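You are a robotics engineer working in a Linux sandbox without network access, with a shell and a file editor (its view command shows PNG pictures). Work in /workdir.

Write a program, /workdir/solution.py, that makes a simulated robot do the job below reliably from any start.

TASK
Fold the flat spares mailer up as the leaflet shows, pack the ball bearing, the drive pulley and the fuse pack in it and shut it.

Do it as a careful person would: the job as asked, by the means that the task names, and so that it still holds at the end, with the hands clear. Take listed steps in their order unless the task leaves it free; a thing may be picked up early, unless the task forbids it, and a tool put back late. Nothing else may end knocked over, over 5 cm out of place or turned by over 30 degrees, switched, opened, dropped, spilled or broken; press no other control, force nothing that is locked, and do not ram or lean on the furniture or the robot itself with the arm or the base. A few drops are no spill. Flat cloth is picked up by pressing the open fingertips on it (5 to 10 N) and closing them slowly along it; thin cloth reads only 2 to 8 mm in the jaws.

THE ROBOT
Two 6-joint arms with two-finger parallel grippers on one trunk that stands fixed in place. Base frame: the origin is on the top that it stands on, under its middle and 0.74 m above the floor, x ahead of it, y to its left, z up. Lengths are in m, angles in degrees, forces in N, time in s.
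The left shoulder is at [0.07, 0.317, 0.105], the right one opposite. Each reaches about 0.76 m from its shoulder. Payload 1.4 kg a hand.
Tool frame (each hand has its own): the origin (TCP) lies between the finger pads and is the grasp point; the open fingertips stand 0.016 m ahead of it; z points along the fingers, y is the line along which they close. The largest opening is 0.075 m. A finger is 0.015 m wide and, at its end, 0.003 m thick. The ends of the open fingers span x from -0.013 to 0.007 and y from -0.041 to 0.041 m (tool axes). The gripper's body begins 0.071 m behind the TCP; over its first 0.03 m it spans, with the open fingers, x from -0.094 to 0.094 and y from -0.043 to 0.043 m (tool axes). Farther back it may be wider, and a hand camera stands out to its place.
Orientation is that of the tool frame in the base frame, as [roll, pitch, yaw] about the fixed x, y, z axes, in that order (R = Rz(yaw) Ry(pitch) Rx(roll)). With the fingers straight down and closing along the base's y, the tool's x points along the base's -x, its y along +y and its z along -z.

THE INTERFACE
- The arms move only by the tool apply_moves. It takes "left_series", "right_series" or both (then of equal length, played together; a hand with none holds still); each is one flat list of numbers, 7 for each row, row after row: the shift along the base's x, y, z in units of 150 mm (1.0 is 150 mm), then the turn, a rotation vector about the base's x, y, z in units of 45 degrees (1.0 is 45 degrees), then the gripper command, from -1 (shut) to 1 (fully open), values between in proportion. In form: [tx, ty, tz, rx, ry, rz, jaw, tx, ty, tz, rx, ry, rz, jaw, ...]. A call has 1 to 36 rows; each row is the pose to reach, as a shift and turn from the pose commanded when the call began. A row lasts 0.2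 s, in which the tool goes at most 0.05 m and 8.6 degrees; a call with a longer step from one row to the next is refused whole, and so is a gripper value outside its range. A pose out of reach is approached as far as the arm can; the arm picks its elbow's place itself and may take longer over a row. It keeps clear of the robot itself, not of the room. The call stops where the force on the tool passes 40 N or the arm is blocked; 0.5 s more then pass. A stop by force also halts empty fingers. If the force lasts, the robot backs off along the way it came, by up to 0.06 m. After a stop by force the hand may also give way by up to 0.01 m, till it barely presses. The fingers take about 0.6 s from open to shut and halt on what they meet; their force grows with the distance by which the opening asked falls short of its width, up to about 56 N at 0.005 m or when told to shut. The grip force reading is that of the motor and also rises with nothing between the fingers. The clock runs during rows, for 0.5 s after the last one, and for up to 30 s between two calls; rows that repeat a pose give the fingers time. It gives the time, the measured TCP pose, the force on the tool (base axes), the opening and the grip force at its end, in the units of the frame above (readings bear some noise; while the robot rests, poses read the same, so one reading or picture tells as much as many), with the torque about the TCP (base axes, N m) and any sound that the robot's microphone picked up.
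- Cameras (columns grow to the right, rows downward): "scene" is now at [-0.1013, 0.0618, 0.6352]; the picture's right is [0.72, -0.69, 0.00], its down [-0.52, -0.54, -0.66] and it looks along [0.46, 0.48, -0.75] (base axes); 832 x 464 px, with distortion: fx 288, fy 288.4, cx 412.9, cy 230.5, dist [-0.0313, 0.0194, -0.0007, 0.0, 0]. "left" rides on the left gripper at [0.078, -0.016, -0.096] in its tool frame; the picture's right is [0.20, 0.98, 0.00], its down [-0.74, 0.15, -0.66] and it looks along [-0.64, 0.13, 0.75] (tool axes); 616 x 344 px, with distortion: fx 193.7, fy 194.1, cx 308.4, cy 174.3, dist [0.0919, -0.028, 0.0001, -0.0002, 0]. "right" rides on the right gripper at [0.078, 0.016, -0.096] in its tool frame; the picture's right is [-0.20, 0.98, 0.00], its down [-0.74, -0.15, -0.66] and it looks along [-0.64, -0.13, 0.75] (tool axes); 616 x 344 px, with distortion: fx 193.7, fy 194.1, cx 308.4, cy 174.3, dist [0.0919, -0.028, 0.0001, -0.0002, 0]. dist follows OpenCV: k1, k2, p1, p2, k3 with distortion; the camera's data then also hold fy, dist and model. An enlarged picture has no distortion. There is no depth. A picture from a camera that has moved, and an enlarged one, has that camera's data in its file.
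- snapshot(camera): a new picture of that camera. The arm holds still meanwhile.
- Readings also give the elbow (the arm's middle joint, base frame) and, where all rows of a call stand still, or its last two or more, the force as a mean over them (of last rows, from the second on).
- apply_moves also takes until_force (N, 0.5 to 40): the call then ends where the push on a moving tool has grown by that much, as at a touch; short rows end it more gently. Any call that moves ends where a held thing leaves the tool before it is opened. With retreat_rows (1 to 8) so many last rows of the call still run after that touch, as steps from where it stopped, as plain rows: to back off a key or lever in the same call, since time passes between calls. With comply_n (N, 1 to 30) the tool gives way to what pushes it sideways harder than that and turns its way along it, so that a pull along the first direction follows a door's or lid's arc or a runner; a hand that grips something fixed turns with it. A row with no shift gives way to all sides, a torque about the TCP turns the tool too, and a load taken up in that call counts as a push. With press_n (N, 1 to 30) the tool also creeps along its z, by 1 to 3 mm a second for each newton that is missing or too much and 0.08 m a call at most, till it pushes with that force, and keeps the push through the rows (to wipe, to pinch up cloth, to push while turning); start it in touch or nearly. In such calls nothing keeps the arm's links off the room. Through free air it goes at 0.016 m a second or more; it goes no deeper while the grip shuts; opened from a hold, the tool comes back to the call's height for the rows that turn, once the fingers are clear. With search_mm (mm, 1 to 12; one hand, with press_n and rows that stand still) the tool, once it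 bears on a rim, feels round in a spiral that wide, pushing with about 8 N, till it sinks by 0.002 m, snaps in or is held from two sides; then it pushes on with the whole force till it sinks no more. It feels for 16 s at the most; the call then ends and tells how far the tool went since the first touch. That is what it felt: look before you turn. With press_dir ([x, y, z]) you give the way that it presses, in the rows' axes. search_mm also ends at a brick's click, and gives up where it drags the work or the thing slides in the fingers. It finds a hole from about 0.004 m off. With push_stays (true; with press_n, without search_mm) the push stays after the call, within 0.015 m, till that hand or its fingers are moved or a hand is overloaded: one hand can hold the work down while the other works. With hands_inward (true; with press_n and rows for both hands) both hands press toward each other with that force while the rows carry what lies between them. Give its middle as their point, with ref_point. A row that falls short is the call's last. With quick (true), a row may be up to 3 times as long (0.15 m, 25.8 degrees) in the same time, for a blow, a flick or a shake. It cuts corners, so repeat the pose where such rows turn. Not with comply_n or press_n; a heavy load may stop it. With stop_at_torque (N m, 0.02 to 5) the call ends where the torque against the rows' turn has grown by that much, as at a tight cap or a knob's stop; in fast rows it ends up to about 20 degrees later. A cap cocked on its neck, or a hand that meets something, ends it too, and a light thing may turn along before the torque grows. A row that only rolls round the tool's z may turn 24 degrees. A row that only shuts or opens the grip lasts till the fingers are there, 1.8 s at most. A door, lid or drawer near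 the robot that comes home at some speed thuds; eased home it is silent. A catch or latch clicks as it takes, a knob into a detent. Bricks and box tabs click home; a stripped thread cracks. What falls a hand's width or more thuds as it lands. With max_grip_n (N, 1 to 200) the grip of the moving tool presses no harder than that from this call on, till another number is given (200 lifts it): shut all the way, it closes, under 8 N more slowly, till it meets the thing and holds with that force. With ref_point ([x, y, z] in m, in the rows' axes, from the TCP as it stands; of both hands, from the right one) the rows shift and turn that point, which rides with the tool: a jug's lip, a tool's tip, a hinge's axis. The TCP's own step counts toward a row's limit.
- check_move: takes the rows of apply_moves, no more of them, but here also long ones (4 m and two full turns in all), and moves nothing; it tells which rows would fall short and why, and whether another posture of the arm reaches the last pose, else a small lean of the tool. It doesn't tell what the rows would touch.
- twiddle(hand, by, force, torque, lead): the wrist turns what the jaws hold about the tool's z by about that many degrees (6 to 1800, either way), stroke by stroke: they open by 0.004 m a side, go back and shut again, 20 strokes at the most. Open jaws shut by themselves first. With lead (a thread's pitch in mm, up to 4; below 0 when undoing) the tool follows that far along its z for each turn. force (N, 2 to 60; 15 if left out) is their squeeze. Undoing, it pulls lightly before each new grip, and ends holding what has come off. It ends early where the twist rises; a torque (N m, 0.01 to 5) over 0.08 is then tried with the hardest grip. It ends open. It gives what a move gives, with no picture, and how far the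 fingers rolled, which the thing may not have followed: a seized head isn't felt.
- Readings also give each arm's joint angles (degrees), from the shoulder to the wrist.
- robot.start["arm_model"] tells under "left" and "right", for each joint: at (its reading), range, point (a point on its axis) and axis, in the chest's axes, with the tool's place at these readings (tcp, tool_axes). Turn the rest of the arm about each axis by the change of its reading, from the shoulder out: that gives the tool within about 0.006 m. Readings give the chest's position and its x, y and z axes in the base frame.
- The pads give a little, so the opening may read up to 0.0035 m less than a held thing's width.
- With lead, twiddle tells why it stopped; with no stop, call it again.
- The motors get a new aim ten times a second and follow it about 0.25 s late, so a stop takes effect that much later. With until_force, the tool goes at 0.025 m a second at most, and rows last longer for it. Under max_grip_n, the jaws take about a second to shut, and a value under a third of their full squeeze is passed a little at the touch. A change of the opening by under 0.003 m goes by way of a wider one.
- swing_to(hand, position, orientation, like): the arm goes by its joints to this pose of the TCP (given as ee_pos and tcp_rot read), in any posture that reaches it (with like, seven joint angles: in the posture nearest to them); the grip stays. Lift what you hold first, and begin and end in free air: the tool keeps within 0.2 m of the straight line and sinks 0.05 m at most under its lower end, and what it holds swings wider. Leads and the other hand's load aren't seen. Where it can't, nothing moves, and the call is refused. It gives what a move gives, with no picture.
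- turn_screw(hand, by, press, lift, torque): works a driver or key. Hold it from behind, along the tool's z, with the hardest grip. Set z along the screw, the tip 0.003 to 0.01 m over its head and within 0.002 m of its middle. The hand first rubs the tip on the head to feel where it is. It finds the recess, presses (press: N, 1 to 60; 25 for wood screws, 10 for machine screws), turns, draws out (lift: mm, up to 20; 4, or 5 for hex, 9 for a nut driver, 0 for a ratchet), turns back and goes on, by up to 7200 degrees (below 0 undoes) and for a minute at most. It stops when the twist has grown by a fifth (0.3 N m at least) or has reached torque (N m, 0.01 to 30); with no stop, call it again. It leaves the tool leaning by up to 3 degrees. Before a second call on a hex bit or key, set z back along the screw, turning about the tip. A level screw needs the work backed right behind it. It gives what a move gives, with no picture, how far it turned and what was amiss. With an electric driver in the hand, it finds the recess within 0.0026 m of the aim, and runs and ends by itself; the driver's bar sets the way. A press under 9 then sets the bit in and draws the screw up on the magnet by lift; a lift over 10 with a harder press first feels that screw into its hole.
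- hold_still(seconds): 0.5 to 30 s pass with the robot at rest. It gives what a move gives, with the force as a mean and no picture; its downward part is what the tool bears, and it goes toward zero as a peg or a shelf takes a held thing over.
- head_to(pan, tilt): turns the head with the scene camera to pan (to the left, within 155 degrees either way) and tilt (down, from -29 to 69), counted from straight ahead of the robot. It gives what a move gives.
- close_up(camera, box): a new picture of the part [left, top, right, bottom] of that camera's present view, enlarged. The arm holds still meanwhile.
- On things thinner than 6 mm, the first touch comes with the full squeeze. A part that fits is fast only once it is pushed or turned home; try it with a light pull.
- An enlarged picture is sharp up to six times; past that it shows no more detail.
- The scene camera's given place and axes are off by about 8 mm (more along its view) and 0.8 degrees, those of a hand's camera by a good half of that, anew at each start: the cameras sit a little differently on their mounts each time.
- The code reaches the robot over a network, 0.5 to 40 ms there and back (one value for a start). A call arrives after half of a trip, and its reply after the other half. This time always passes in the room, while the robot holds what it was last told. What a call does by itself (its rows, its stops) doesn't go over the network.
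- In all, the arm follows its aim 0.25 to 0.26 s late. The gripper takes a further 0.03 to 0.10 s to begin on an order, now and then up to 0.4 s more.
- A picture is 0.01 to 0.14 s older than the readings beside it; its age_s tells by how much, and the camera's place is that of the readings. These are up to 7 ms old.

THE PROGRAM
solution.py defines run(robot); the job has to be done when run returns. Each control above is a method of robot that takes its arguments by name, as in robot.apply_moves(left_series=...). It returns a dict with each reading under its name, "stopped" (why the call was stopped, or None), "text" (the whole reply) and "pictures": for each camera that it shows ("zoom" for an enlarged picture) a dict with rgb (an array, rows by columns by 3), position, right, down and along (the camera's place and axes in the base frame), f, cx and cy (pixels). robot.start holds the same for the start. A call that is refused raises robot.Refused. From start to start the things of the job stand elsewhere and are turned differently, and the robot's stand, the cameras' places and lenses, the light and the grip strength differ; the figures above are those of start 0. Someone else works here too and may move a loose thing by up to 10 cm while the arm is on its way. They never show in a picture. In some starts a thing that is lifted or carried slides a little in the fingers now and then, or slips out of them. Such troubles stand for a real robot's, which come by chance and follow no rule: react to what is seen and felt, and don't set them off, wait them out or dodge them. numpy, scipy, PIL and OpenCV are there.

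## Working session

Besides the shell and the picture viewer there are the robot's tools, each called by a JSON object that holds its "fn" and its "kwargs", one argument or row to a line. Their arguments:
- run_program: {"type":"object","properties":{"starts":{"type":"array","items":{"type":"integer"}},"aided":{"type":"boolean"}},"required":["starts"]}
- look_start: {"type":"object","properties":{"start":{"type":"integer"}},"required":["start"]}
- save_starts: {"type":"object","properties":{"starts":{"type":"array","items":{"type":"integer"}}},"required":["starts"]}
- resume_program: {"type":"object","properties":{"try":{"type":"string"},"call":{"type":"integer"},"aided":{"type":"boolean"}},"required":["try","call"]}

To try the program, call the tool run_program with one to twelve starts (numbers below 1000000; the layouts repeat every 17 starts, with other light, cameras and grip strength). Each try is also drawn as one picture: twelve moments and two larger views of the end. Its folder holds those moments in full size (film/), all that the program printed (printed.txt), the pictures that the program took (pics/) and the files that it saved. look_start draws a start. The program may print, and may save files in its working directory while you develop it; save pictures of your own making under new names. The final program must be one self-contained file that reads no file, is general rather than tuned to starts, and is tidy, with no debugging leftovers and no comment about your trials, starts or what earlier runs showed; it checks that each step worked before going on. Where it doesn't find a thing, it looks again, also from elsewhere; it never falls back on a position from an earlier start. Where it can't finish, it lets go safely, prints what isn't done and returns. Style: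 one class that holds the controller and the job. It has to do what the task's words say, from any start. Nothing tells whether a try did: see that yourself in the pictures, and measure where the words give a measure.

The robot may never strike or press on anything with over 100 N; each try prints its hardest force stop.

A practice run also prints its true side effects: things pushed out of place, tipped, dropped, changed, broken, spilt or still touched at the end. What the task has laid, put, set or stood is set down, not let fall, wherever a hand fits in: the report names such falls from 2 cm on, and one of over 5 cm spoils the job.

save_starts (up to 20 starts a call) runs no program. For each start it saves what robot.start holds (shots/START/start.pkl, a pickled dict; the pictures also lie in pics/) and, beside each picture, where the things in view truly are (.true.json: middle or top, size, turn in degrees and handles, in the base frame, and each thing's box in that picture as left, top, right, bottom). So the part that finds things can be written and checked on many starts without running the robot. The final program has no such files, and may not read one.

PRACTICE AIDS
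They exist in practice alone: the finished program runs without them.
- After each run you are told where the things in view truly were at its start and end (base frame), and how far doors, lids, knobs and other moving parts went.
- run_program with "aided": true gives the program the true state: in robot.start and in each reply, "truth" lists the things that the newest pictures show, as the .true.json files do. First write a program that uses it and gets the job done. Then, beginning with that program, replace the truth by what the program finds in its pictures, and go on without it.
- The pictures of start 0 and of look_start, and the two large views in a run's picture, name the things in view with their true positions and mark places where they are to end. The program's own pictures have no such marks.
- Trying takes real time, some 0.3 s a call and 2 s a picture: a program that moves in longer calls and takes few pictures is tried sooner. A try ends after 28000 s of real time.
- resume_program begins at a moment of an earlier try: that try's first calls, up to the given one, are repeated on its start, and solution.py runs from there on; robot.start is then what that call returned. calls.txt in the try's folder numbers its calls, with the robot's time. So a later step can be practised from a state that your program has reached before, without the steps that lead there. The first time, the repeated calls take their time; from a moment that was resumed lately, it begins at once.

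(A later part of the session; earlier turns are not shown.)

```bash
cd /workdir; cat src/a_head.py; cat dev/tft.py dev/margin.py dev/dry.py dev/env.py
```

```text
"""Folds the spares mailer, packs the three parts and shuts it.

Lengths are in mm, angles in degrees, forces in N. The box frame has its origin
on the bench under the middle of the base panel, x to the mailer's right and
y toward the lid. A hand's pose is that of the point between its fingertips.
"""
import re
from contextlib import suppress
from itertools import zip_longest

import cv2
import numpy as np
from scipy.ndimage import find_objects, gaussian_filter, map_coordinates, maximum_filter
from scipy.optimize import least_squares
from scipy.spatial import ConvexHull
from scipy.spatial.transform import Rotation


def vec(*values):
    return np.array(values, float)


HANDS = ('left', 'right')
SIDE = {'left': -1, 'right': 1}
OTHER = {'left': 'right', 'right': 'left'}
ARM_BASE = {'left': vec(60, 300, 105), 'right': vec(60, -300, 105)}
REST_SPOT = {hand: base + (185, 0, 0) for hand, base in ARM_BASE.items()}
JOINT_MIN = vec(-148, -88, 2, -88, -88, -118)
JOINT_MAX = vec(148, 118, 175, 88, 88, 118)
JOINT_STIFFNESS = vec(80, 80, 80, 10, 10, 10) * 1e3      # N mm / rad
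# How far a joint lags behind its command, going down and going up.
JOINT_LAG = np.array([(-0.42, -0.92, -1.06, -0.83, -0.8, -0.83), (0.36, 0.83, 0.74, 0.63, 0.85, 0.65)])
JOINT_PLAY = vec(0.21, 0.03, 0.02, 0.07, 0.12, 0.05)
LINK_FLEX = 0.08                                        # give beyond the motors, as a share of theirs
FLANGE_TO_TOOL = np.array([[0, 0, 1.], [0, 1, 0], [-1, 0, 0]])
WRIST_TO_TIP = vec(182.3, 0, -44)
LINKS = [(2, (20, 0, 0)), (1, (0, 0, 264)), (1, (245, 0, 60)), (1, (74, 0, 0)), (2, (0, 0, 0)), (0, WRIST_TO_TIP)]
HAND_WEIGHT, HAND_CENTRE = vec(0, 0, -10), vec(-44, 0, -110)
TCP_TO_TIP = vec(0, 0, 16)
OPEN = 75.0
GRIP_POINT = vec(-3, 0, 0)
# Spread of an arm's errors: joint zeros, base shift and tilt, camera shift and tilt.
ERROR_SPREAD = vec(2, 2, 2, 4, 3, 3, 12, 12, 12, 1, 1, 1, 4, 4, 4, .5, .5, .5)

CARD = 3.2
HALF_OUTLINE = [(33, -168.4), (34.6, -171.2), (66, -171.2), (67.6, -168.4), (86.2, -168.4),
                (86.2, -124.7), (128, -124.7), (138.1, -105.5), (138.1, -66), (139.7, -66),
                (139.7, 66), (138.1, 66), (138.1, 100.3), (128, 119.6), (95.3, 119.6),
                (94.5, 123.9), (103, 129.3), (112, 140.5), (127.2, 166.3), (127.2, 222.3),
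                (87.8, 237.7), (87.5, 245.2), (82.4, 245.2), (70.5, 285)]
OUTLINE = np.array([(x, y, CARD) for x, y in HALF_OUTLINE]
                   + [(-x, y, CARD) for x, y in HALF_OUTLINE[::-1]])
CUTOUTS = [np.array([(side * x, y, CARD) for x, y in ((x0, y0), (x0, y1), (x1, y1), (x1, y0))][::side])
           for x0, x1, y0, y1 in ((32, 69, -65.2, -60.9), (93.2, 95.3, -117, -69), (91.6, 95.3, 69, 117))
           for side in (1, -1)]
# Each panel's parent, a point on its crease in the flat blank, and the heading from crease to panel.
CREASES = {'front': ('base', 0, -69.1, -90), 'top': ('front', 0, -117.2, -90), 'inner': ('top', 0, -123.9, -90),
           'back': ('base', 0, 69.1, 90), 'lid': ('back', 0, 117.2, 90), 'flap': ('lid', 0, 245.2, 90),
           'left side': ('base', -91.5, 0, 180), 'right side': ('base', 91.5, 0, 0),
           'left wing': ('lid', -87, 180, 180), 'right wing': ('lid', 87, 180, 0),
           'left front ear': ('left side', -117, -65.7, -90), 'right front ear': ('right side', 117, -65.7, -90),
           'left back ear': ('left side', -117, 65.7, 90), 'right back ear': ('right side', 117, 65.7, 90)}
# Panel outlines, anticlockwise: the right halves of those in the middle, and those on the right.
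MIDDLE_PANELS = {'base': [(91.5, -69.1), (91.5, 69.1)], 'front': [(93.2, -117.2), (93.2, -69.1)],
                 'top': [(89.1, -123.9), (89.1, -117.2)], 'inner': [*HALF_OUTLINE[:5], (86.2, -123.9)],
                 'back': [(91.6, 69.1), (91.6, 117.2)], 'lid': [(87.5, 117.2), (87.5, 245.2)],
                 'flap': [(82.4, 245.2), (70.5, 285)]}
RIGHT_PANELS = {'side': [(91.5, -66), (139.7, -66), (139.7, 66), (91.5, 66)],
                'wing': [(87.5, 122.8), *HALF_OUTLINE[15:21]],
                'front ear': [(95.3, -124.7), (128, -124.7), (138.1, -105.5), (138.1, -66), (95.3, -66)],
                'back ear': [(95.3, 66), (138.1, 66), (138.1, 100.3), (128, 119.6), (95.3, 119.6)]}
PANELS = {**{name: half + [(-x, y) for x, y in half[::-1]] for name, half in MIDDLE_PANELS.items()},
          **{f'{hand} {name}': [(side * x, y) for x, y in corners[::side]]
             for name, corners in RIGHT_PANELS.items() for hand, side in SIDE.items()}}
STANDING_SIDES = {hand + ' side': (55, 95) for hand in HANDS}
BLANK_MIDDLE = vec(0, 57, 0)
WORK_SPOT = vec(280, 15, -90)       # x, y, yaw: both hands reach it and the head sees into the box
HEAD_POSE = dict(pan=10.0, tilt=58.0)
# x, y, z in the box frame, then turn, lean and heading of the lean
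CALIBRATION_POSES = [(120, 0, 70, 50, 15, 60), (100, -50, 70, -15, 10, 60), (120, -20, 80, 0, 35, 90),
                     (150, 50, 70, 25, 50, 90), (140, 60, 120, 60, 40, 80), (130, 110, 100, 90, 20, 45),
                     (120, 170, 90, 120, 25, 70), (120, 50, 50, 125, 15, 80)]


class Failed(Exception):
    """A step of the job could not be done."""


# ---------------------------------------------------------------- geometry

def norm(v):
    return np.linalg.norm(v, axis=-1)


def unit(v):
    return v / (norm(v)[..., None] + 1e-12)


def wrap(angle):
    return (angle + 180) % 360 - 180


def heading(v):
    return np.degrees(np.arctan2(v[1], v[0]))


def rot(x=0.0, y=0.0, z=0.0):
    """Rotation matrix of a rotation vector."""
    return cv2.Rodrigues(np.radians(vec(x, y, z)))[0]


def rotvec(matrix):
    return np.degrees(Rotation.from_matrix(matrix[:3, :3]).as_rotvec())


def frame(origin=(0, 0, 0), axes=np.eye(3)):
    pose = np.eye(4)
    pose[:3, :3], pose[:3, 3] = axes, origin
    return pose


def nudge(six):
    return frame(six[:3], rot(*six[3:6]))


def flat_frame(place):
    return frame((place[0], place[1], 0), rot(z=place[2]))


def apply(pose, points):
    return np.asarray(points, float) @ pose[:3, :3].T + pose[:3, 3]


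def between(a, b):
    """The nudge that takes pose a to pose b."""
    step = np.linalg.inv(a) @ b
    return np.append(step[:3, 3], rotvec(step))


def pointing(turn=0.0, lean=0.0, toward=0.0):
    """Tool axes: fingers down and turned about the vertical, then leant to point toward a heading."""
    return rot(z=toward) @ rot(y=-lean) @ rot(z=turn - toward) @ np.diag([-1.0, 1, -1])


def folding(panel, angles):
    """Takes a panel's points from the flat blank to where they are with the creases at these angles."""
    if panel == 'base':
        return np.eye(4)
    parent, x, y, outward = CREASES[panel]
    pivot, axis = vec(x, y, CARD / 2), rot(z=outward) @ (0, -1, 0)
    return folding(parent, angles) @ frame(pivot, rot(*angles[panel] * axis)) @ frame(-pivot)


def along_polygon(corners, step):
    """Points spread along a closed polygon, with the polygon's direction at each."""
    points, directions = [], []
    for a, b in zip(corners, np.roll(corners, -1, 0)):
        count = int(norm(b - a) / step)
        points += [a + (b - a) * (i + 0.5) / count for i in range(count)]
        directions += [unit(b - a)] * count
    return np.array(points), np.array(directions)


def arm_chain(hand, q):
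    """A point on each joint's axis, the axes, and the nominal fingertip pose at joint angles q."""
    point, axes, pivots, spindles = ARM_BASE[hand], np.eye(3), [], []
    for angle, (spindle, link) in zip(q - (0, 0, 90, 0, 0, 0), LINKS):
        pivots.append(point)
        spindles.append(axes[:, spindle])
        axes = axes @ rot(*angle * np.eye(3)[spindle])
        point = point + axes @ link
    return np.array(pivots), np.array(spindles), frame(point, axes @ FLANGE_TO_TOOL)


def forward(hand, q):
    return arm_chain(hand, q)[2]


def tcp_pose(hand, q):
    return forward(hand, q.clip(JOINT_MIN + 0.2, JOINT_MAX - 0.2)) @ frame(-TCP_TO_TIP)


def inverse(hand, pose):
    """Nominal joint angles of a fingertip pose; out of reach, the elbow comes out below its range."""
    axes = pose[:3, :3] @ FLANGE_TO_TOOL.T
    wrist = pose[:3, 3] - axes @ WRIST_TO_TIP - ARM_BASE[hand]
    m = rot(z=-heading(wrist)) @ axes
    pitch = np.arctan2(-m[2, 0], m[0, 0])
    out, up = norm(wrist[:2]) - 20 - 74 * np.cos(pitch), wrist[2] + 74 * np.sin(pitch)
    a, b, d = 264, np.hypot(245, 60), np.hypot(out, up)
    shoulder = np.arctan2(out, up) - np.arccos(np.clip((a * a + d * d - b * b) / (2 * a * d), -1, 1))
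    elbow = np.pi - np.arccos(np.clip((a * a + b * b - d * d) / (2 * a * b), -1, 1)) + np.arctan2(60, 245)
    if d > a + b - 3:
        elbow = 0.0
    return np.append(heading(wrist), np.degrees([
        shoulder, elbow, pitch - shoulder - elbow + np.pi / 2,
        np.arcsin(np.clip(m[1, 0], -1, 1)), np.arctan2(-m[1, 2], m[1, 1])]))


def joint_margin(q):
    return min((q - JOINT_MIN).min(), (JOINT_MAX - q).min())


def levers(hand, q, at):
    """How the tool point `at` moves for a radian of each joint."""
    pivots, spindles, pose = arm_chain(hand, q)
    return np.cross(spindles, apply(pose, at) - pivots)


def deflection(hand, q, force, at):
    """How far the motors give under a force at the tool point `at`."""
    return np.degrees(levers(hand, q, at) @ force / JOINT_STIFFNESS)


def sag(hand, q):
    """How far the links bend, unseen by the motors, under the hand's weight."""
    return LINK_FLEX * deflection(hand, q, HAND_WEIGHT, HAND_CENTRE)


def base_shift(hand, errors):
    return frame(ARM_BASE[hand]) @ nudge(errors[6:12]) @ frame(-ARM_BASE[hand])


def arm_pose(hand, q, errors, play=0.0):
    """Fingertip pose of an arm with these errors; `play` tells which way each motor bears."""
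    return base_shift(hand, errors) @ forward(hand, q + errors[:6] + sag(hand, q) - JOINT_PLAY * play)


# ---------------------------------------------------------------- pictures

def project(view, points, pose=None):
    """Pixels of points in a view; those behind the camera land far outside the picture."""
    local = apply(np.linalg.inv(view['pose'] if pose is None else pose), points)
    xy = local[..., :2] / np.maximum(local[..., 2:], 1e-3)
    r2 = np.minimum((xy ** 2).sum(-1, keepdims=True), 3.2)
    return view['centre'] + view['focal'] * xy * (1 + view['dist'][0] * r2 + view['dist'][1] * r2 ** 2)


def in_picture(view, pixels, border=4):
    return ((pixels > border) & (pixels < vec(*view['rgb'].shape[1::-1]) - 1 - border)).all(-1)


def sample(image, pixels):
    return map_coordinates(image, [pixels[..., 1], pixels[..., 0]], order=1, mode='nearest')


def edge_normals(view, points, directions, pose=None):
    """Pixels of edge points and their normals, outward for an anticlockwise outline seen from above."""
    pixels = project(view, points, pose)
    tangents = unit(project(view, points + directions, pose) - pixels)
    return pixels, tangents[:, ::-1] * (-1, 1)


def steepest_drop(image, pixels, normals, reach):
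    """Where the image falls most along each normal, and by how much."""
    offsets = np.arange(-reach - 2, reach + 2.01, 0.25)
    values = sample(image, pixels[:, None] + offsets[:, None] * normals[:, None])
    drops = values[:, :-8] - values[:, 8:]
    return pixels + offsets[4:-4][drops.argmax(1), None] * normals, drops.max(1)


def fit_outline(view, camera_in_box, spread, reaches):
    """Fits the flat blank's outline over the unknowns of camera_in_box(unknowns).

    Gives the unknowns, their covariance and the number of outline points that match.
    """
    points, directions = map(np.vstack, zip(*[along_polygon(cut, 4) for cut in [OUTLINE, *CUTOUTS]]))
    brown = cv2.GaussianBlur(view['rgb'][..., 0] - view['rgb'][..., 2], (0, 0), 0.8)
    grey = view['rgb'].mean(-1)
    x = np.zeros(len(spread))
    for reach in reaches:
        pixels, normals = edge_normals(view, points, directions, camera_in_box(x))
        edges, drops = steepest_drop(brown, pixels, normals, reach)
        good = (drops > 12) & in_picture(view, pixels)
        good &= sample(grey, edges + 5 * normals) > 0.5 * sample(grey, edges - 4 * normals)
        spacing = norm(project(view, points + directions, camera_in_box(x)) - pixels)
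        normals *= np.sqrt(spacing.clip(0, 1))[:, None]

        def misfit(x):
            gaps = (project(view, points[good], camera_in_box(x)) - edges[good]) * normals[good]
            return np.append(gaps.sum(1), 0.3 * x / spread)

        fit = least_squares(misfit, x, loss='cauchy', f_scale=reach / 6, x_scale=spread, max_nfev=15)
        x = fit.x
    covariance = np.linalg.inv(3 * fit.jac.T @ fit.jac + np.diag(spread ** -2.0))
    return x, covariance, int((abs(fit.fun[:-len(x)]) < 0.8).sum())


MAP_STEP = 4.0
MAP_GRID = np.stack(np.meshgrid(np.arange(-200, 760, MAP_STEP), np.arange(-860, 860, MAP_STEP)), -1)


def to_map(points):
    return np.round((np.asarray(points)[..., :2] - MAP_GRID[0, 0]) / MAP_STEP).astype(np.int32)


def plan_view(view, grid, height):
    """The picture laid onto a level grid of points, black where it doesn't reach."""
    pixels = project(view, np.dstack([grid, np.full(grid.shape[:2], height)])).astype(np.float32)
    return cv2.remap(view['rgb'], pixels.clip(-9, 9999), None, cv2.INTER_LINEAR)


def search_blank(view):
    """Rough place of the flat blank: where its outline best parts brown from not brown."""
    plan = plan_view(view, MAP_GRID, CARD)
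    seen = plan.sum(-1) > 0
    brown = np.log((plan[..., :2].min(-1) + 20) / (plan[..., 2] + 20))
    brown = np.where(seen, brown - np.percentile(brown[seen], 25), 0.1).clip(0, 0.35).astype(np.float32)
    best = (-np.inf, None)
    for yaw in range(-180, 180, 4):
        corners = ((OUTLINE - BLANK_MIDDLE) @ rot(z=yaw).T)[:, :2] / MAP_STEP + 70
        shape = cv2.fillPoly(np.zeros((141, 141), np.float32), [np.round(corners).astype(np.int32)], 1)
        score = cv2.filter2D(brown, -1, 1.03 * shape - cv2.GaussianBlur(shape, (0, 0), 3),
                             borderType=cv2.BORDER_REPLICATE)
        if score.max() > best[0]:
            middle = MAP_GRID.reshape(-1, 2)[score.argmax()]
            best = (score.max(), vec(*(middle - (rot(z=yaw) @ BLANK_MIDDLE)[:2]), yaw))
    return best[1]


def find_fingertips(view, mount, opening):
    """Tool points and pixels of the two fingertips' corners in a hand camera's picture."""
    light = cv2.GaussianBlur(view['rgb'].max(-1), (0, 0), 0.7)
    found = []
    for side in (-1, 1):
        corner = vec(5, side * (opening / 2 + 1), 0)
        tip, root = project(view, [corner, corner + (-6, 6 * side, -42)], mount)
        way, length = unit(tip - root), norm(tip - root)
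        across = way[::-1] * (-1, 1)
        u, v = np.meshgrid(np.linspace(-0.5, 0.5, 201) * length, np.linspace(0, 1.5, 301) * length)
        pixels = root + u[..., None] * across + v[..., None] * way
        patch = sample(light, pixels)
        dark, bright = np.percentile(patch[:60], 15), np.median(patch[200:])
        _, labels = cv2.connectedComponents((patch < (dark + bright) / 2).astype(np.uint8))
        if bright < 1.6 * dark or not labels[0].any():
            continue
        rows, columns = np.nonzero(labels == np.bincount(labels[0])[1:].argmax() + 1)
        end = rows > rows.max() - 8
        if 100 < rows.max() < 295 and np.ptp(columns[end]) < 30:
            found.append((corner, pixels[rows.max(), int(round(columns[end].mean()))]))
    return found


exec(open('/workdir/dev/env.py').read())
ims=[]
for r in sys.argv[1:]:
  for d in sorted(glob.glob(f'/workdir/runs/{r}*')):
    for p in sorted(glob.glob(d+'/v0*.pkl')+glob.glob(d+'/v1*.pkl')):
        v=pickle.load(open(p,'rb'));h=v['camera']
        if h=='scene' or v['state']['reading'][h+'_opening']<.07: continue
        n=int(p[-7:-4])
        if not any(l.startswith(f'  ({n}) sight') for l in open(d+'/say.txt')): continue
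        v['rgb']=cv2.imread(p[:-3]+'png')[...,::-1].astype(np.float32);j=job(v['state'])
        F=find_fingertips(v,j.mount[h],j.opening(h));im=cv2.resize(v['rgb'][110:230,200:420,::-1].astype(np.uint8),None,fx=1.4,fy=1.4)
        for c,px in F:
            cv2.circle(im,tuple(((px-(200,110))*1.4).round().astype(int).tolist()),2,(0,255,0),-1)
            cv2.circle(im,tuple(((project(v,c,j.mount[h])-(200,110))*1.4).round().astype(int).tolist()),1,(0,0,255),-1)
        cv2.putText(im,f'{d[-7:]} {h[0]}{n}',(2,12),0,.45,(0,255,255));ims.append(im)
while len(ims)%6: ims.append(ims[0]*0)
cv2.imwrite('/tmp/s.png',np.vstack([np.hstack(ims[i:i+6]) for i in range(0,len(ims),6)]))
# margin.py x.py place... : least joint margin of each step for nominal arms
exec(open('/workdir/dev/env.py').read());W=dict;ONCE=True;L='left'
jm=joint_margin;joint_margin=lambda q:jm(q)+(99 if sys._getframe(1).f_code.co_name=='leg' else 0)
class Dry(MailerJob):
    def __init__(s,st):
        s.angles=dict.fromkeys(CREASES,0.);s.trim={h:np.zeros((2,6)) for h in HANDS};s.__dict__.update(st);s.M={};s.clicks=0;s.t=0
        s.errors={h:np.zeros(18) for h in HANDS}
    def call(s,c,**k): s.t+=k.get('seconds',0)
    def settle(s,*a,**k): pass
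    def joints(s,h): return s.aim[h]
    def tip(s,h): return s.target(h)[:3,3]+.01
    def opening(s,h): return max(2.5,s.jaw[h])
    def send(s,rows):
        f=sys._getframe();N=[]
        while f.f_code.co_name!='main': N.append(f.f_code.co_name);f=f.f_back
        N=[n for n in N if n not in('send','move','go','ease','insist','step','<lambda>','pinch_fold')] or ['main']
        for h in rows:
            q=min((q for q,_ in rows[h]),key=jm);k=(N[-1][-5:]+'.'+N[0].replace('_','')[:7],h[0]);m=np.minimum(q-JOINT_MIN,JOINT_MAX-q)
            s.M[k]=min(s.M.get(k,(99,0)),(round(m.min()),int(m.argmin()+1)*int(np.sign(q[m.argmin()]-(90 if m.argmin()==2 else 0)))))
        s.t+=.2*len(rows[h])+.5
    def say(s,*a,**k): pass
    note=pic=true=tie=say
    def observe(s,r={},*o):
        s.clicks=2
        if 'back' in r and 'lid' not in r: s.angles.update(back=41 if 'flap' in r else 34,lid=0)
        return r
    def recentre(s): pass
    def attempt(s,f,*a): f(*a);s.rest();return True
    def ease(s,h,*p): s.go(h,*p)
    def tang(s): return s.angles
exec(open(sys.argv[1]).read())
for p in sys.argv[2:]:
    s=Dry(states('020')[82]);s.place=vec(*eval(p));main(s)
    print(p,f't={s.t:.0f}',' '.join(f'{k[0]}:{k[1]}{v[0]}(j{v[1]})' for k,v in s.M.items() if v[0]<9))
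# dry.py x.py run call : kinematic dry run with clearances
exec(open('/workdir/dev/env.py').read());exec(open('/workdir/dev/clr.py').read());W=dict;ONCE=True;L='left'
class Dry(MailerJob):
    def __init__(s,st): s.angles=dict.fromkeys(CREASES,0.);s.trim={h:np.zeros((2,6)) for h in HANDS};s.__dict__.update(st);s.SWEEP=[{}];s.rows={h:[] for h in HANDS};s.t=0
    def call(s,c,**k): s.t+=k.get('seconds',0)
    def settle(s,*a,**k): s.t+=2
    def joints(s,h): return s.aim[h]
    def tip(s,h): return s.target(h)[:3,3]+.01
    def opening(s,h): return max(2,s.jaw[h])
    def lead(s,h):
        s.rows[h].append((s.aim[h],s.jaw[h]));return super().lead(h)
    def send(s,rows):
        n=max(map(len,s.rows.values()));s.t+=.2*n+.5
        w=clearance(s,[{h:s.rows[h][i] if s.rows[h] else (s.aim[h],s.jaw[h]) for h in HANDS} for i in list(range(0,n,2))+[n-1]])
        for h in rows:
            q=min((q for q,_ in rows[h]),key=joint_margin);s.command[h]=rows[h][-1][0]
            if joint_margin(q)<8: w[h+' q']=q.round()
        f=sys._getframe()
        while f.f_code.co_name in('send','move','go'): f=f.f_back
        old=getattr(s,'old',{});s.old=dict(w);w={k:v for k,v in w.items() if k not in old or ' q' in k or v<old[k]-2}
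        if w: print(f.f_code.co_name,str({h[0]:s.box(s.target(h)[:3,3]).round().tolist() for h in rows}).replace('.0','').replace(' ',''),*[f'{k}={v}' for k,v in w.items()])
        s.rows={h:[] for h in HANDS}
    def box(s,p): return apply(np.linalg.inv(flat_frame(s.place)),p)
    def say(s,*a,**k): pass
    note=pic=true=tie=track=say
    clicks=0
    def observe(s,r={},*o):
        s.clicks=2
        if 'back' in r and 'lid' not in r: s.angles.update(back=41 if 'flap' in r else 34,lid=0)
        return r
    def recentre(s): pass
    def attempt(s,f,*a): f(*a);s.rest();return True
    def ease(s,h,*p): s.go(h,*p)
    def tang(s): return s.angles
    def passable(s,*a): return True
exec(open(sys.argv[1]).read());s=Dry(states(sys.argv[2])[int(sys.argv[3])])
if len(sys.argv)>4: s.place=vec(*eval(sys.argv[4]))
main(s);print('dry time',round(s.t))
import pickle,json,time,sys,glob
exec(''.join(open(f).read() for f in sorted(glob.glob('/workdir/src/[a-y]_*.py'))))
np.set_printoptions(precision=1,suppress=True,linewidth=200)
def rd(r): return glob.glob(f'/workdir/runs/{r}*')[0]
def log(r): return [json.loads(l) for l in open(rd(r)+'/log.jsonl')]
def job(state):
    j=MailerJob.__new__(MailerJob);j.__dict__.update(state);j.say=j.note=lambda *a,**k:print(*a);return j
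def view(r,n):
    v=pickle.load(open(rd(r)+f'/v{n:03d}.pkl','rb'));v['rgb']=cv2.imread(rd(r)+f'/v{n:03d}.png')[...,::-1].astype(np.float32);return v,job(v['state'])
def states(r):
    f=open(rd(r)+'/states.pkl','rb');o={}
    while f.peek(1): d=pickle.load(f);o[d['n']]=d
    return o
```

```bash
cd /workdir; for d in runs/083*; do echo "== $d"; grep short $d/say.txt | awk '{printf "%s/%.0f ", $3, $4; if (NR%10==0) print ""}'; done; cat src/a_track.py | sed -n 1,115p
```

```text
== runs/083_start12
4.3/144 1.3/147 0.4/148 -0.1/149 -0.1/149 -0.1/149 -0.2/149 -0.6/150 -1.1/150 -1.4/150 
8.0/145 5.1/148 2.9/151 -1.6/156 -4.3/158 -4.2/158 -4.1/158 -4.2/158 -4.2/158 -4.1/158 
== runs/083_start13
== runs/083_start14
7.1/144 3.0/147 1.9/149 -0.3/150 -1.6/152 -2.5/153 -2.6/153 -2.8/153 -3.2/153 -3.6/154 
3.8/143 1.6/146 1.0/146 0.9/147 0.7/147 0.5/147 0.5/147 0.4/147 0.6/147 0.5/147 
hand/0 press_lid/0 hand/0 == runs/083_start15
4.1/143 0.3/147 -0.2/147 -0.3/147 -0.5/148 -0.5/148 -0.7/148 -0.8/148 -0.8/148 -0.9/148 
6.6/144 3.2/148 0.8/150 -2.5/153 -4.1/155 -4.5/155 -4.6/155 -4.6/155 -4.6/155 -4.7/155 
== runs/083_start16
4.1/143 1.2/146 0.4/147 0.6/147 0.6/147 0.6/147 0.6/147 0.4/147 0.3/147 0.0/148 
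4.1/140 1.2/143 0.4/144 0.5/144 0.4/144 0.2/144 0.2/144 0.2/144 0.0/144 0.1/144 
== runs/083_start18
5.3/143 1.9/147 1.7/147 1.2/148 0.9/148 0.6/149 0.1/149 -0.1/149 -0.4/150 -0.5/150 
4.9/144 1.6/147 1.0/148 0.7/148 0.4/148 0.2/148 -0.5/149 -0.8/149 -0.7/149 -0.8/149 
== runs/083_start20
== runs/083_start28
5.1/143 2.5/146 1.9/147 1.6/147 1.4/148 1.1/148 0.7/148 0.5/149 0.2/149 0.2/149 
8.8/145 5.5/149 0.9/154 -2.9/158 -3.1/158 -3.2/158 -3.1/158 -3.1/158 -3.2/158 -3.4/158 
== runs/083_start4
4.1/143 2.3/145 1.7/146 1.5/146 1.5/146 1.1/147 1.0/147 0.8/147 0.8/147 0.7/147 
4.3/143 1.3/146 0.1/147 0.1/147 0.1/147 0.1/147 0.1/147 -0.1/147 -0.2/147 -0.3/147 
== runs/083_start5
4.9/143 2.3/147 1.8/147 0.6/148 0.2/149 -0.0/149 -0.2/149 -0.3/149 -0.4/149 -0.4/150 
7.9/145 4.1/148 0.4/152 -5.0/158 -5.2/158 -5.2/158 -4.7/158 -4.9/158 -4.9/158 -4.9/158 
hand/0 shut_lid/0 == runs/083_start8
5.3/143 2.3/146 1.2/147 1.3/147 1.3/147 1.3/147 1.2/147 1.0/147 1.0/147 0.9/147 
5.4/144 2.7/147 1.6/148 0.6/150 -0.5/151 -1.5/152 -1.9/152 -2.4/152 -2.4/153 -2.4/153 
== runs/083_start9
3.9/142 1.2/145 0.4/146 0.2/146 0.1/146 0.1/146 0.1/146 0.1/146 -0.2/146 -0.2/146 
7.2/145 3.7/148 0.9/152 -5.1/158 -5.1/158 -5.1/158 -5.1/158 -5.1/158 -5.1/158 -5.1/158 
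def panel_edges(name):
    """Points and directions along a panel's cut edges, in the flat blank."""
    points, directions = along_polygon(np.array([(x, y, CARD / 2) for x, y in PANELS[name]]), 4)
    cut = np.ones(len(points), bool)
    for child, (parent, x, y, outward) in CREASES.items():
        if name in (child, parent):
            cut &= abs((points - (x, y, 0)) @ rot(z=outward)[:, 0]) > 0.8
    if name == 'base':
        return points, directions, cut, np.zeros(len(points), bool)
    _, x, y, outward = CREASES[name]
    return points, directions, cut, abs((points - (x, y, 0)) @ rot(z=outward)[:, 0]) < 0.8


EDGES = {name: panel_edges(name) for name in PANELS}
HULLS = {name: ConvexHull(corners).equations for name, corners in PANELS.items()}


def mailer_edges(angles, eye, hide=True):
    """The mailer's edges as seen from `eye`, in the box frame: points, directions and which are in sight."""
    poses = {name: folding(name, angles) for name in PANELS}
    eyes = {name: (eye - pose[:3, 3]) @ pose[:3, :3] for name, pose in poses.items()}
    parts = []
    for name, (points, directions, cut, crease) in EDGES.items():
        outward, angle = directions @ rot(z=90), angles.get(name, 0)
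        shows_cut = ((eyes[name] - points) * outward).sum(1, keepdims=True) > 0
        face = np.where(shows_cut | crease[:, None], 0, vec(0, 0, np.sign(eyes[name][2]) * CARD / 2))
        shows_crease = (name in MIDDLE_PANELS and angle > 30
                        and min(unit(eyes[panel])[2] for panel in (name, CREASES[name][0])) < -0.3)
        parts.append((apply(poses[name], points + face), directions @ poses[name][:3, :3].T,
                      cut | crease & shows_crease, np.full(len(points), name)))
    points, directions, seen, owners = map(np.concatenate, zip(*parts))
    for name, pose in poses.items() if hide else ():
        local = (points - pose[:3, 3]) @ pose[:3, :3]
        depth = (CARD / 2 - local[:, 2]) * np.sign(eyes[name][2])
        crossing = local + (eyes[name] - local) * (depth / (abs(depth) + abs(eyes[name][2])))[:, None]
        inside = (crossing[:, :2] @ HULLS[name][:, :2].T + HULLS[name][:, 2]).max(1) < 0
        seen &= ~(inside & (depth > 0.3) & (owners != name))
    return points, directions, seen


def edge_maps(view):
    """How clearly the picture shows an edge, from 0 to 1, for eight headings of its normal."""
    light = np.log(cv2.GaussianBlur(view['rgb'], (0, 0), 1) + 25)
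    light = np.dstack([light.mean(-1), 1.5 * (light[..., 0] - light[..., 2])])
    down, right = np.gradient(light, axis=(0, 1))
    power = np.array([cv2.GaussianBlur(((right * np.cos(a) + down * np.sin(a)) ** 2).sum(-1), (0, 0), 1.3)
                      for a in np.arange(8) * np.pi / 8])
    return (power / (power + max(10 * np.median(power), 3e-4))).astype(np.float32), power


def normal_bins(normals):
    return np.round(np.arctan2(normals[:, 1], normals[:, 0]) * 8 / np.pi).astype(int) % 8


def fit_mailer(view, place, angles, ranges, slide=36):
    """Fits the part-folded mailer's place and creases to a picture.

    The creases in `ranges` are searched between their bounds, the others are only trimmed. Gives
    the weight of the evidence, the share of the edges that the picture bears out, the place and the angles.
    """
    sharp, power = edge_maps(view)
    ridges = sharp * power / (maximum_filter(power, (1, 7, 7)) + 1e-9)
    size = vec(*sharp.shape[:0:-1]) - 1

    def edges_in_view(place, angles):
        camera = np.linalg.inv(flat_frame(place)) @ view['pose']
        points, directions, seen = mailer_edges(angles, camera[:3, 3])
        pixels, normals = edge_normals(view, points, directions, camera)
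        weights = seen * in_picture(view, pixels) * norm(project(view, points + directions, camera) - pixels)
        return points, pixels, normals, weights

    def support(pixels, normals, weights):
        columns, rows = np.moveaxis(np.round(pixels.clip(0, size)).astype(int), -1, 0)
        return (soft[normal_bins(normals), rows, columns] - 0.2) @ weights

    def best_place(place, angles, slide, step):
        points, _, normals, weights = edges_in_view(place, angles)
        used, steps = weights > 0, np.arange(-slide, slide + 0.1, step)
        shifts = np.array([(x, y, 0) for x in steps for y in steps])
        scores = np.array([support(project(view, apply(flat_frame(place + (0, 0, turn)), points[used])
                                           + shifts[:, None]), normals[used], weights[used]) for turn in steps / 2.5])
        turn, shift = np.unravel_index(scores.argmax(), scores.shape)
        return place + shifts[shift] + (0, 0, steps[turn] / 2.5)

    angles = {**angles, **{name: np.clip(angles[name], *bounds) for name, bounds in ranges.items()}}
    for reach, step in ((slide, 4), (6, 1.5)):
        soft = gaussian_filter(ridges, (0, 0.6 * step, 0.6 * step))
        place = best_place(place, angles, reach, step)
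        for name, (low, high) in ranges.items():
            angles[name] = max(np.arange(low, high + 0.1, 2.5),
                               key=lambda angle: support(*edges_in_view(place, {**angles, name: angle})[1:]))

    first = x = np.append(place, list(angles.values()))
    spread = np.append((20, 20, 10), [4 + np.ptp(ranges.get(name, 0)) / 5 for name in angles])
    for reach in (6, 4, 3):
        _, pixels, normals, weights = edges_in_view(x[:3], dict(zip(angles, x[3:])))
        offsets = np.arange(-reach, reach + 0.1, 0.25)
        line = pixels[:, None] + offsets[:, None] * normals[:, None]
        where = [normal_bins(normals)[:, None] + 0 * offsets, line[..., 1], line[..., 0]]
        peaks = map_coordinates(power, where, order=1).argmax(1)
        clear = map_coordinates(sharp, where, order=1).max(1)
        good = (weights > 0) & (clear > 0.35) & (abs(offsets[peaks]) < reach)
        edges = pixels + offsets[peaks, None] * normals
        eye = apply(np.linalg.inv(flat_frame(x)), view['pose'][:3, 3])

        def misfit(x):
            points = apply(flat_frame(x), mailer_edges(dict(zip(angles, x[3:])), eye, hide=False)[0])
            gaps = ((project(view, points) - edges) * normals).sum(1) * np.sqrt(weights) * clear
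            return np.append(gaps[good], 2 * (x - first) / spread)

        x = least_squares(misfit, x, loss='soft_l1', x_scale=spread, max_nfev=4).x
    evidence = weights @ (clear * np.exp(-offsets[peaks] ** 2 / 8) - 0.45)
    return evidence, weights @ (clear > 0.4) / (weights.sum() + 1e-6), x[:3], dict(zip(angles, x[3:]))
```

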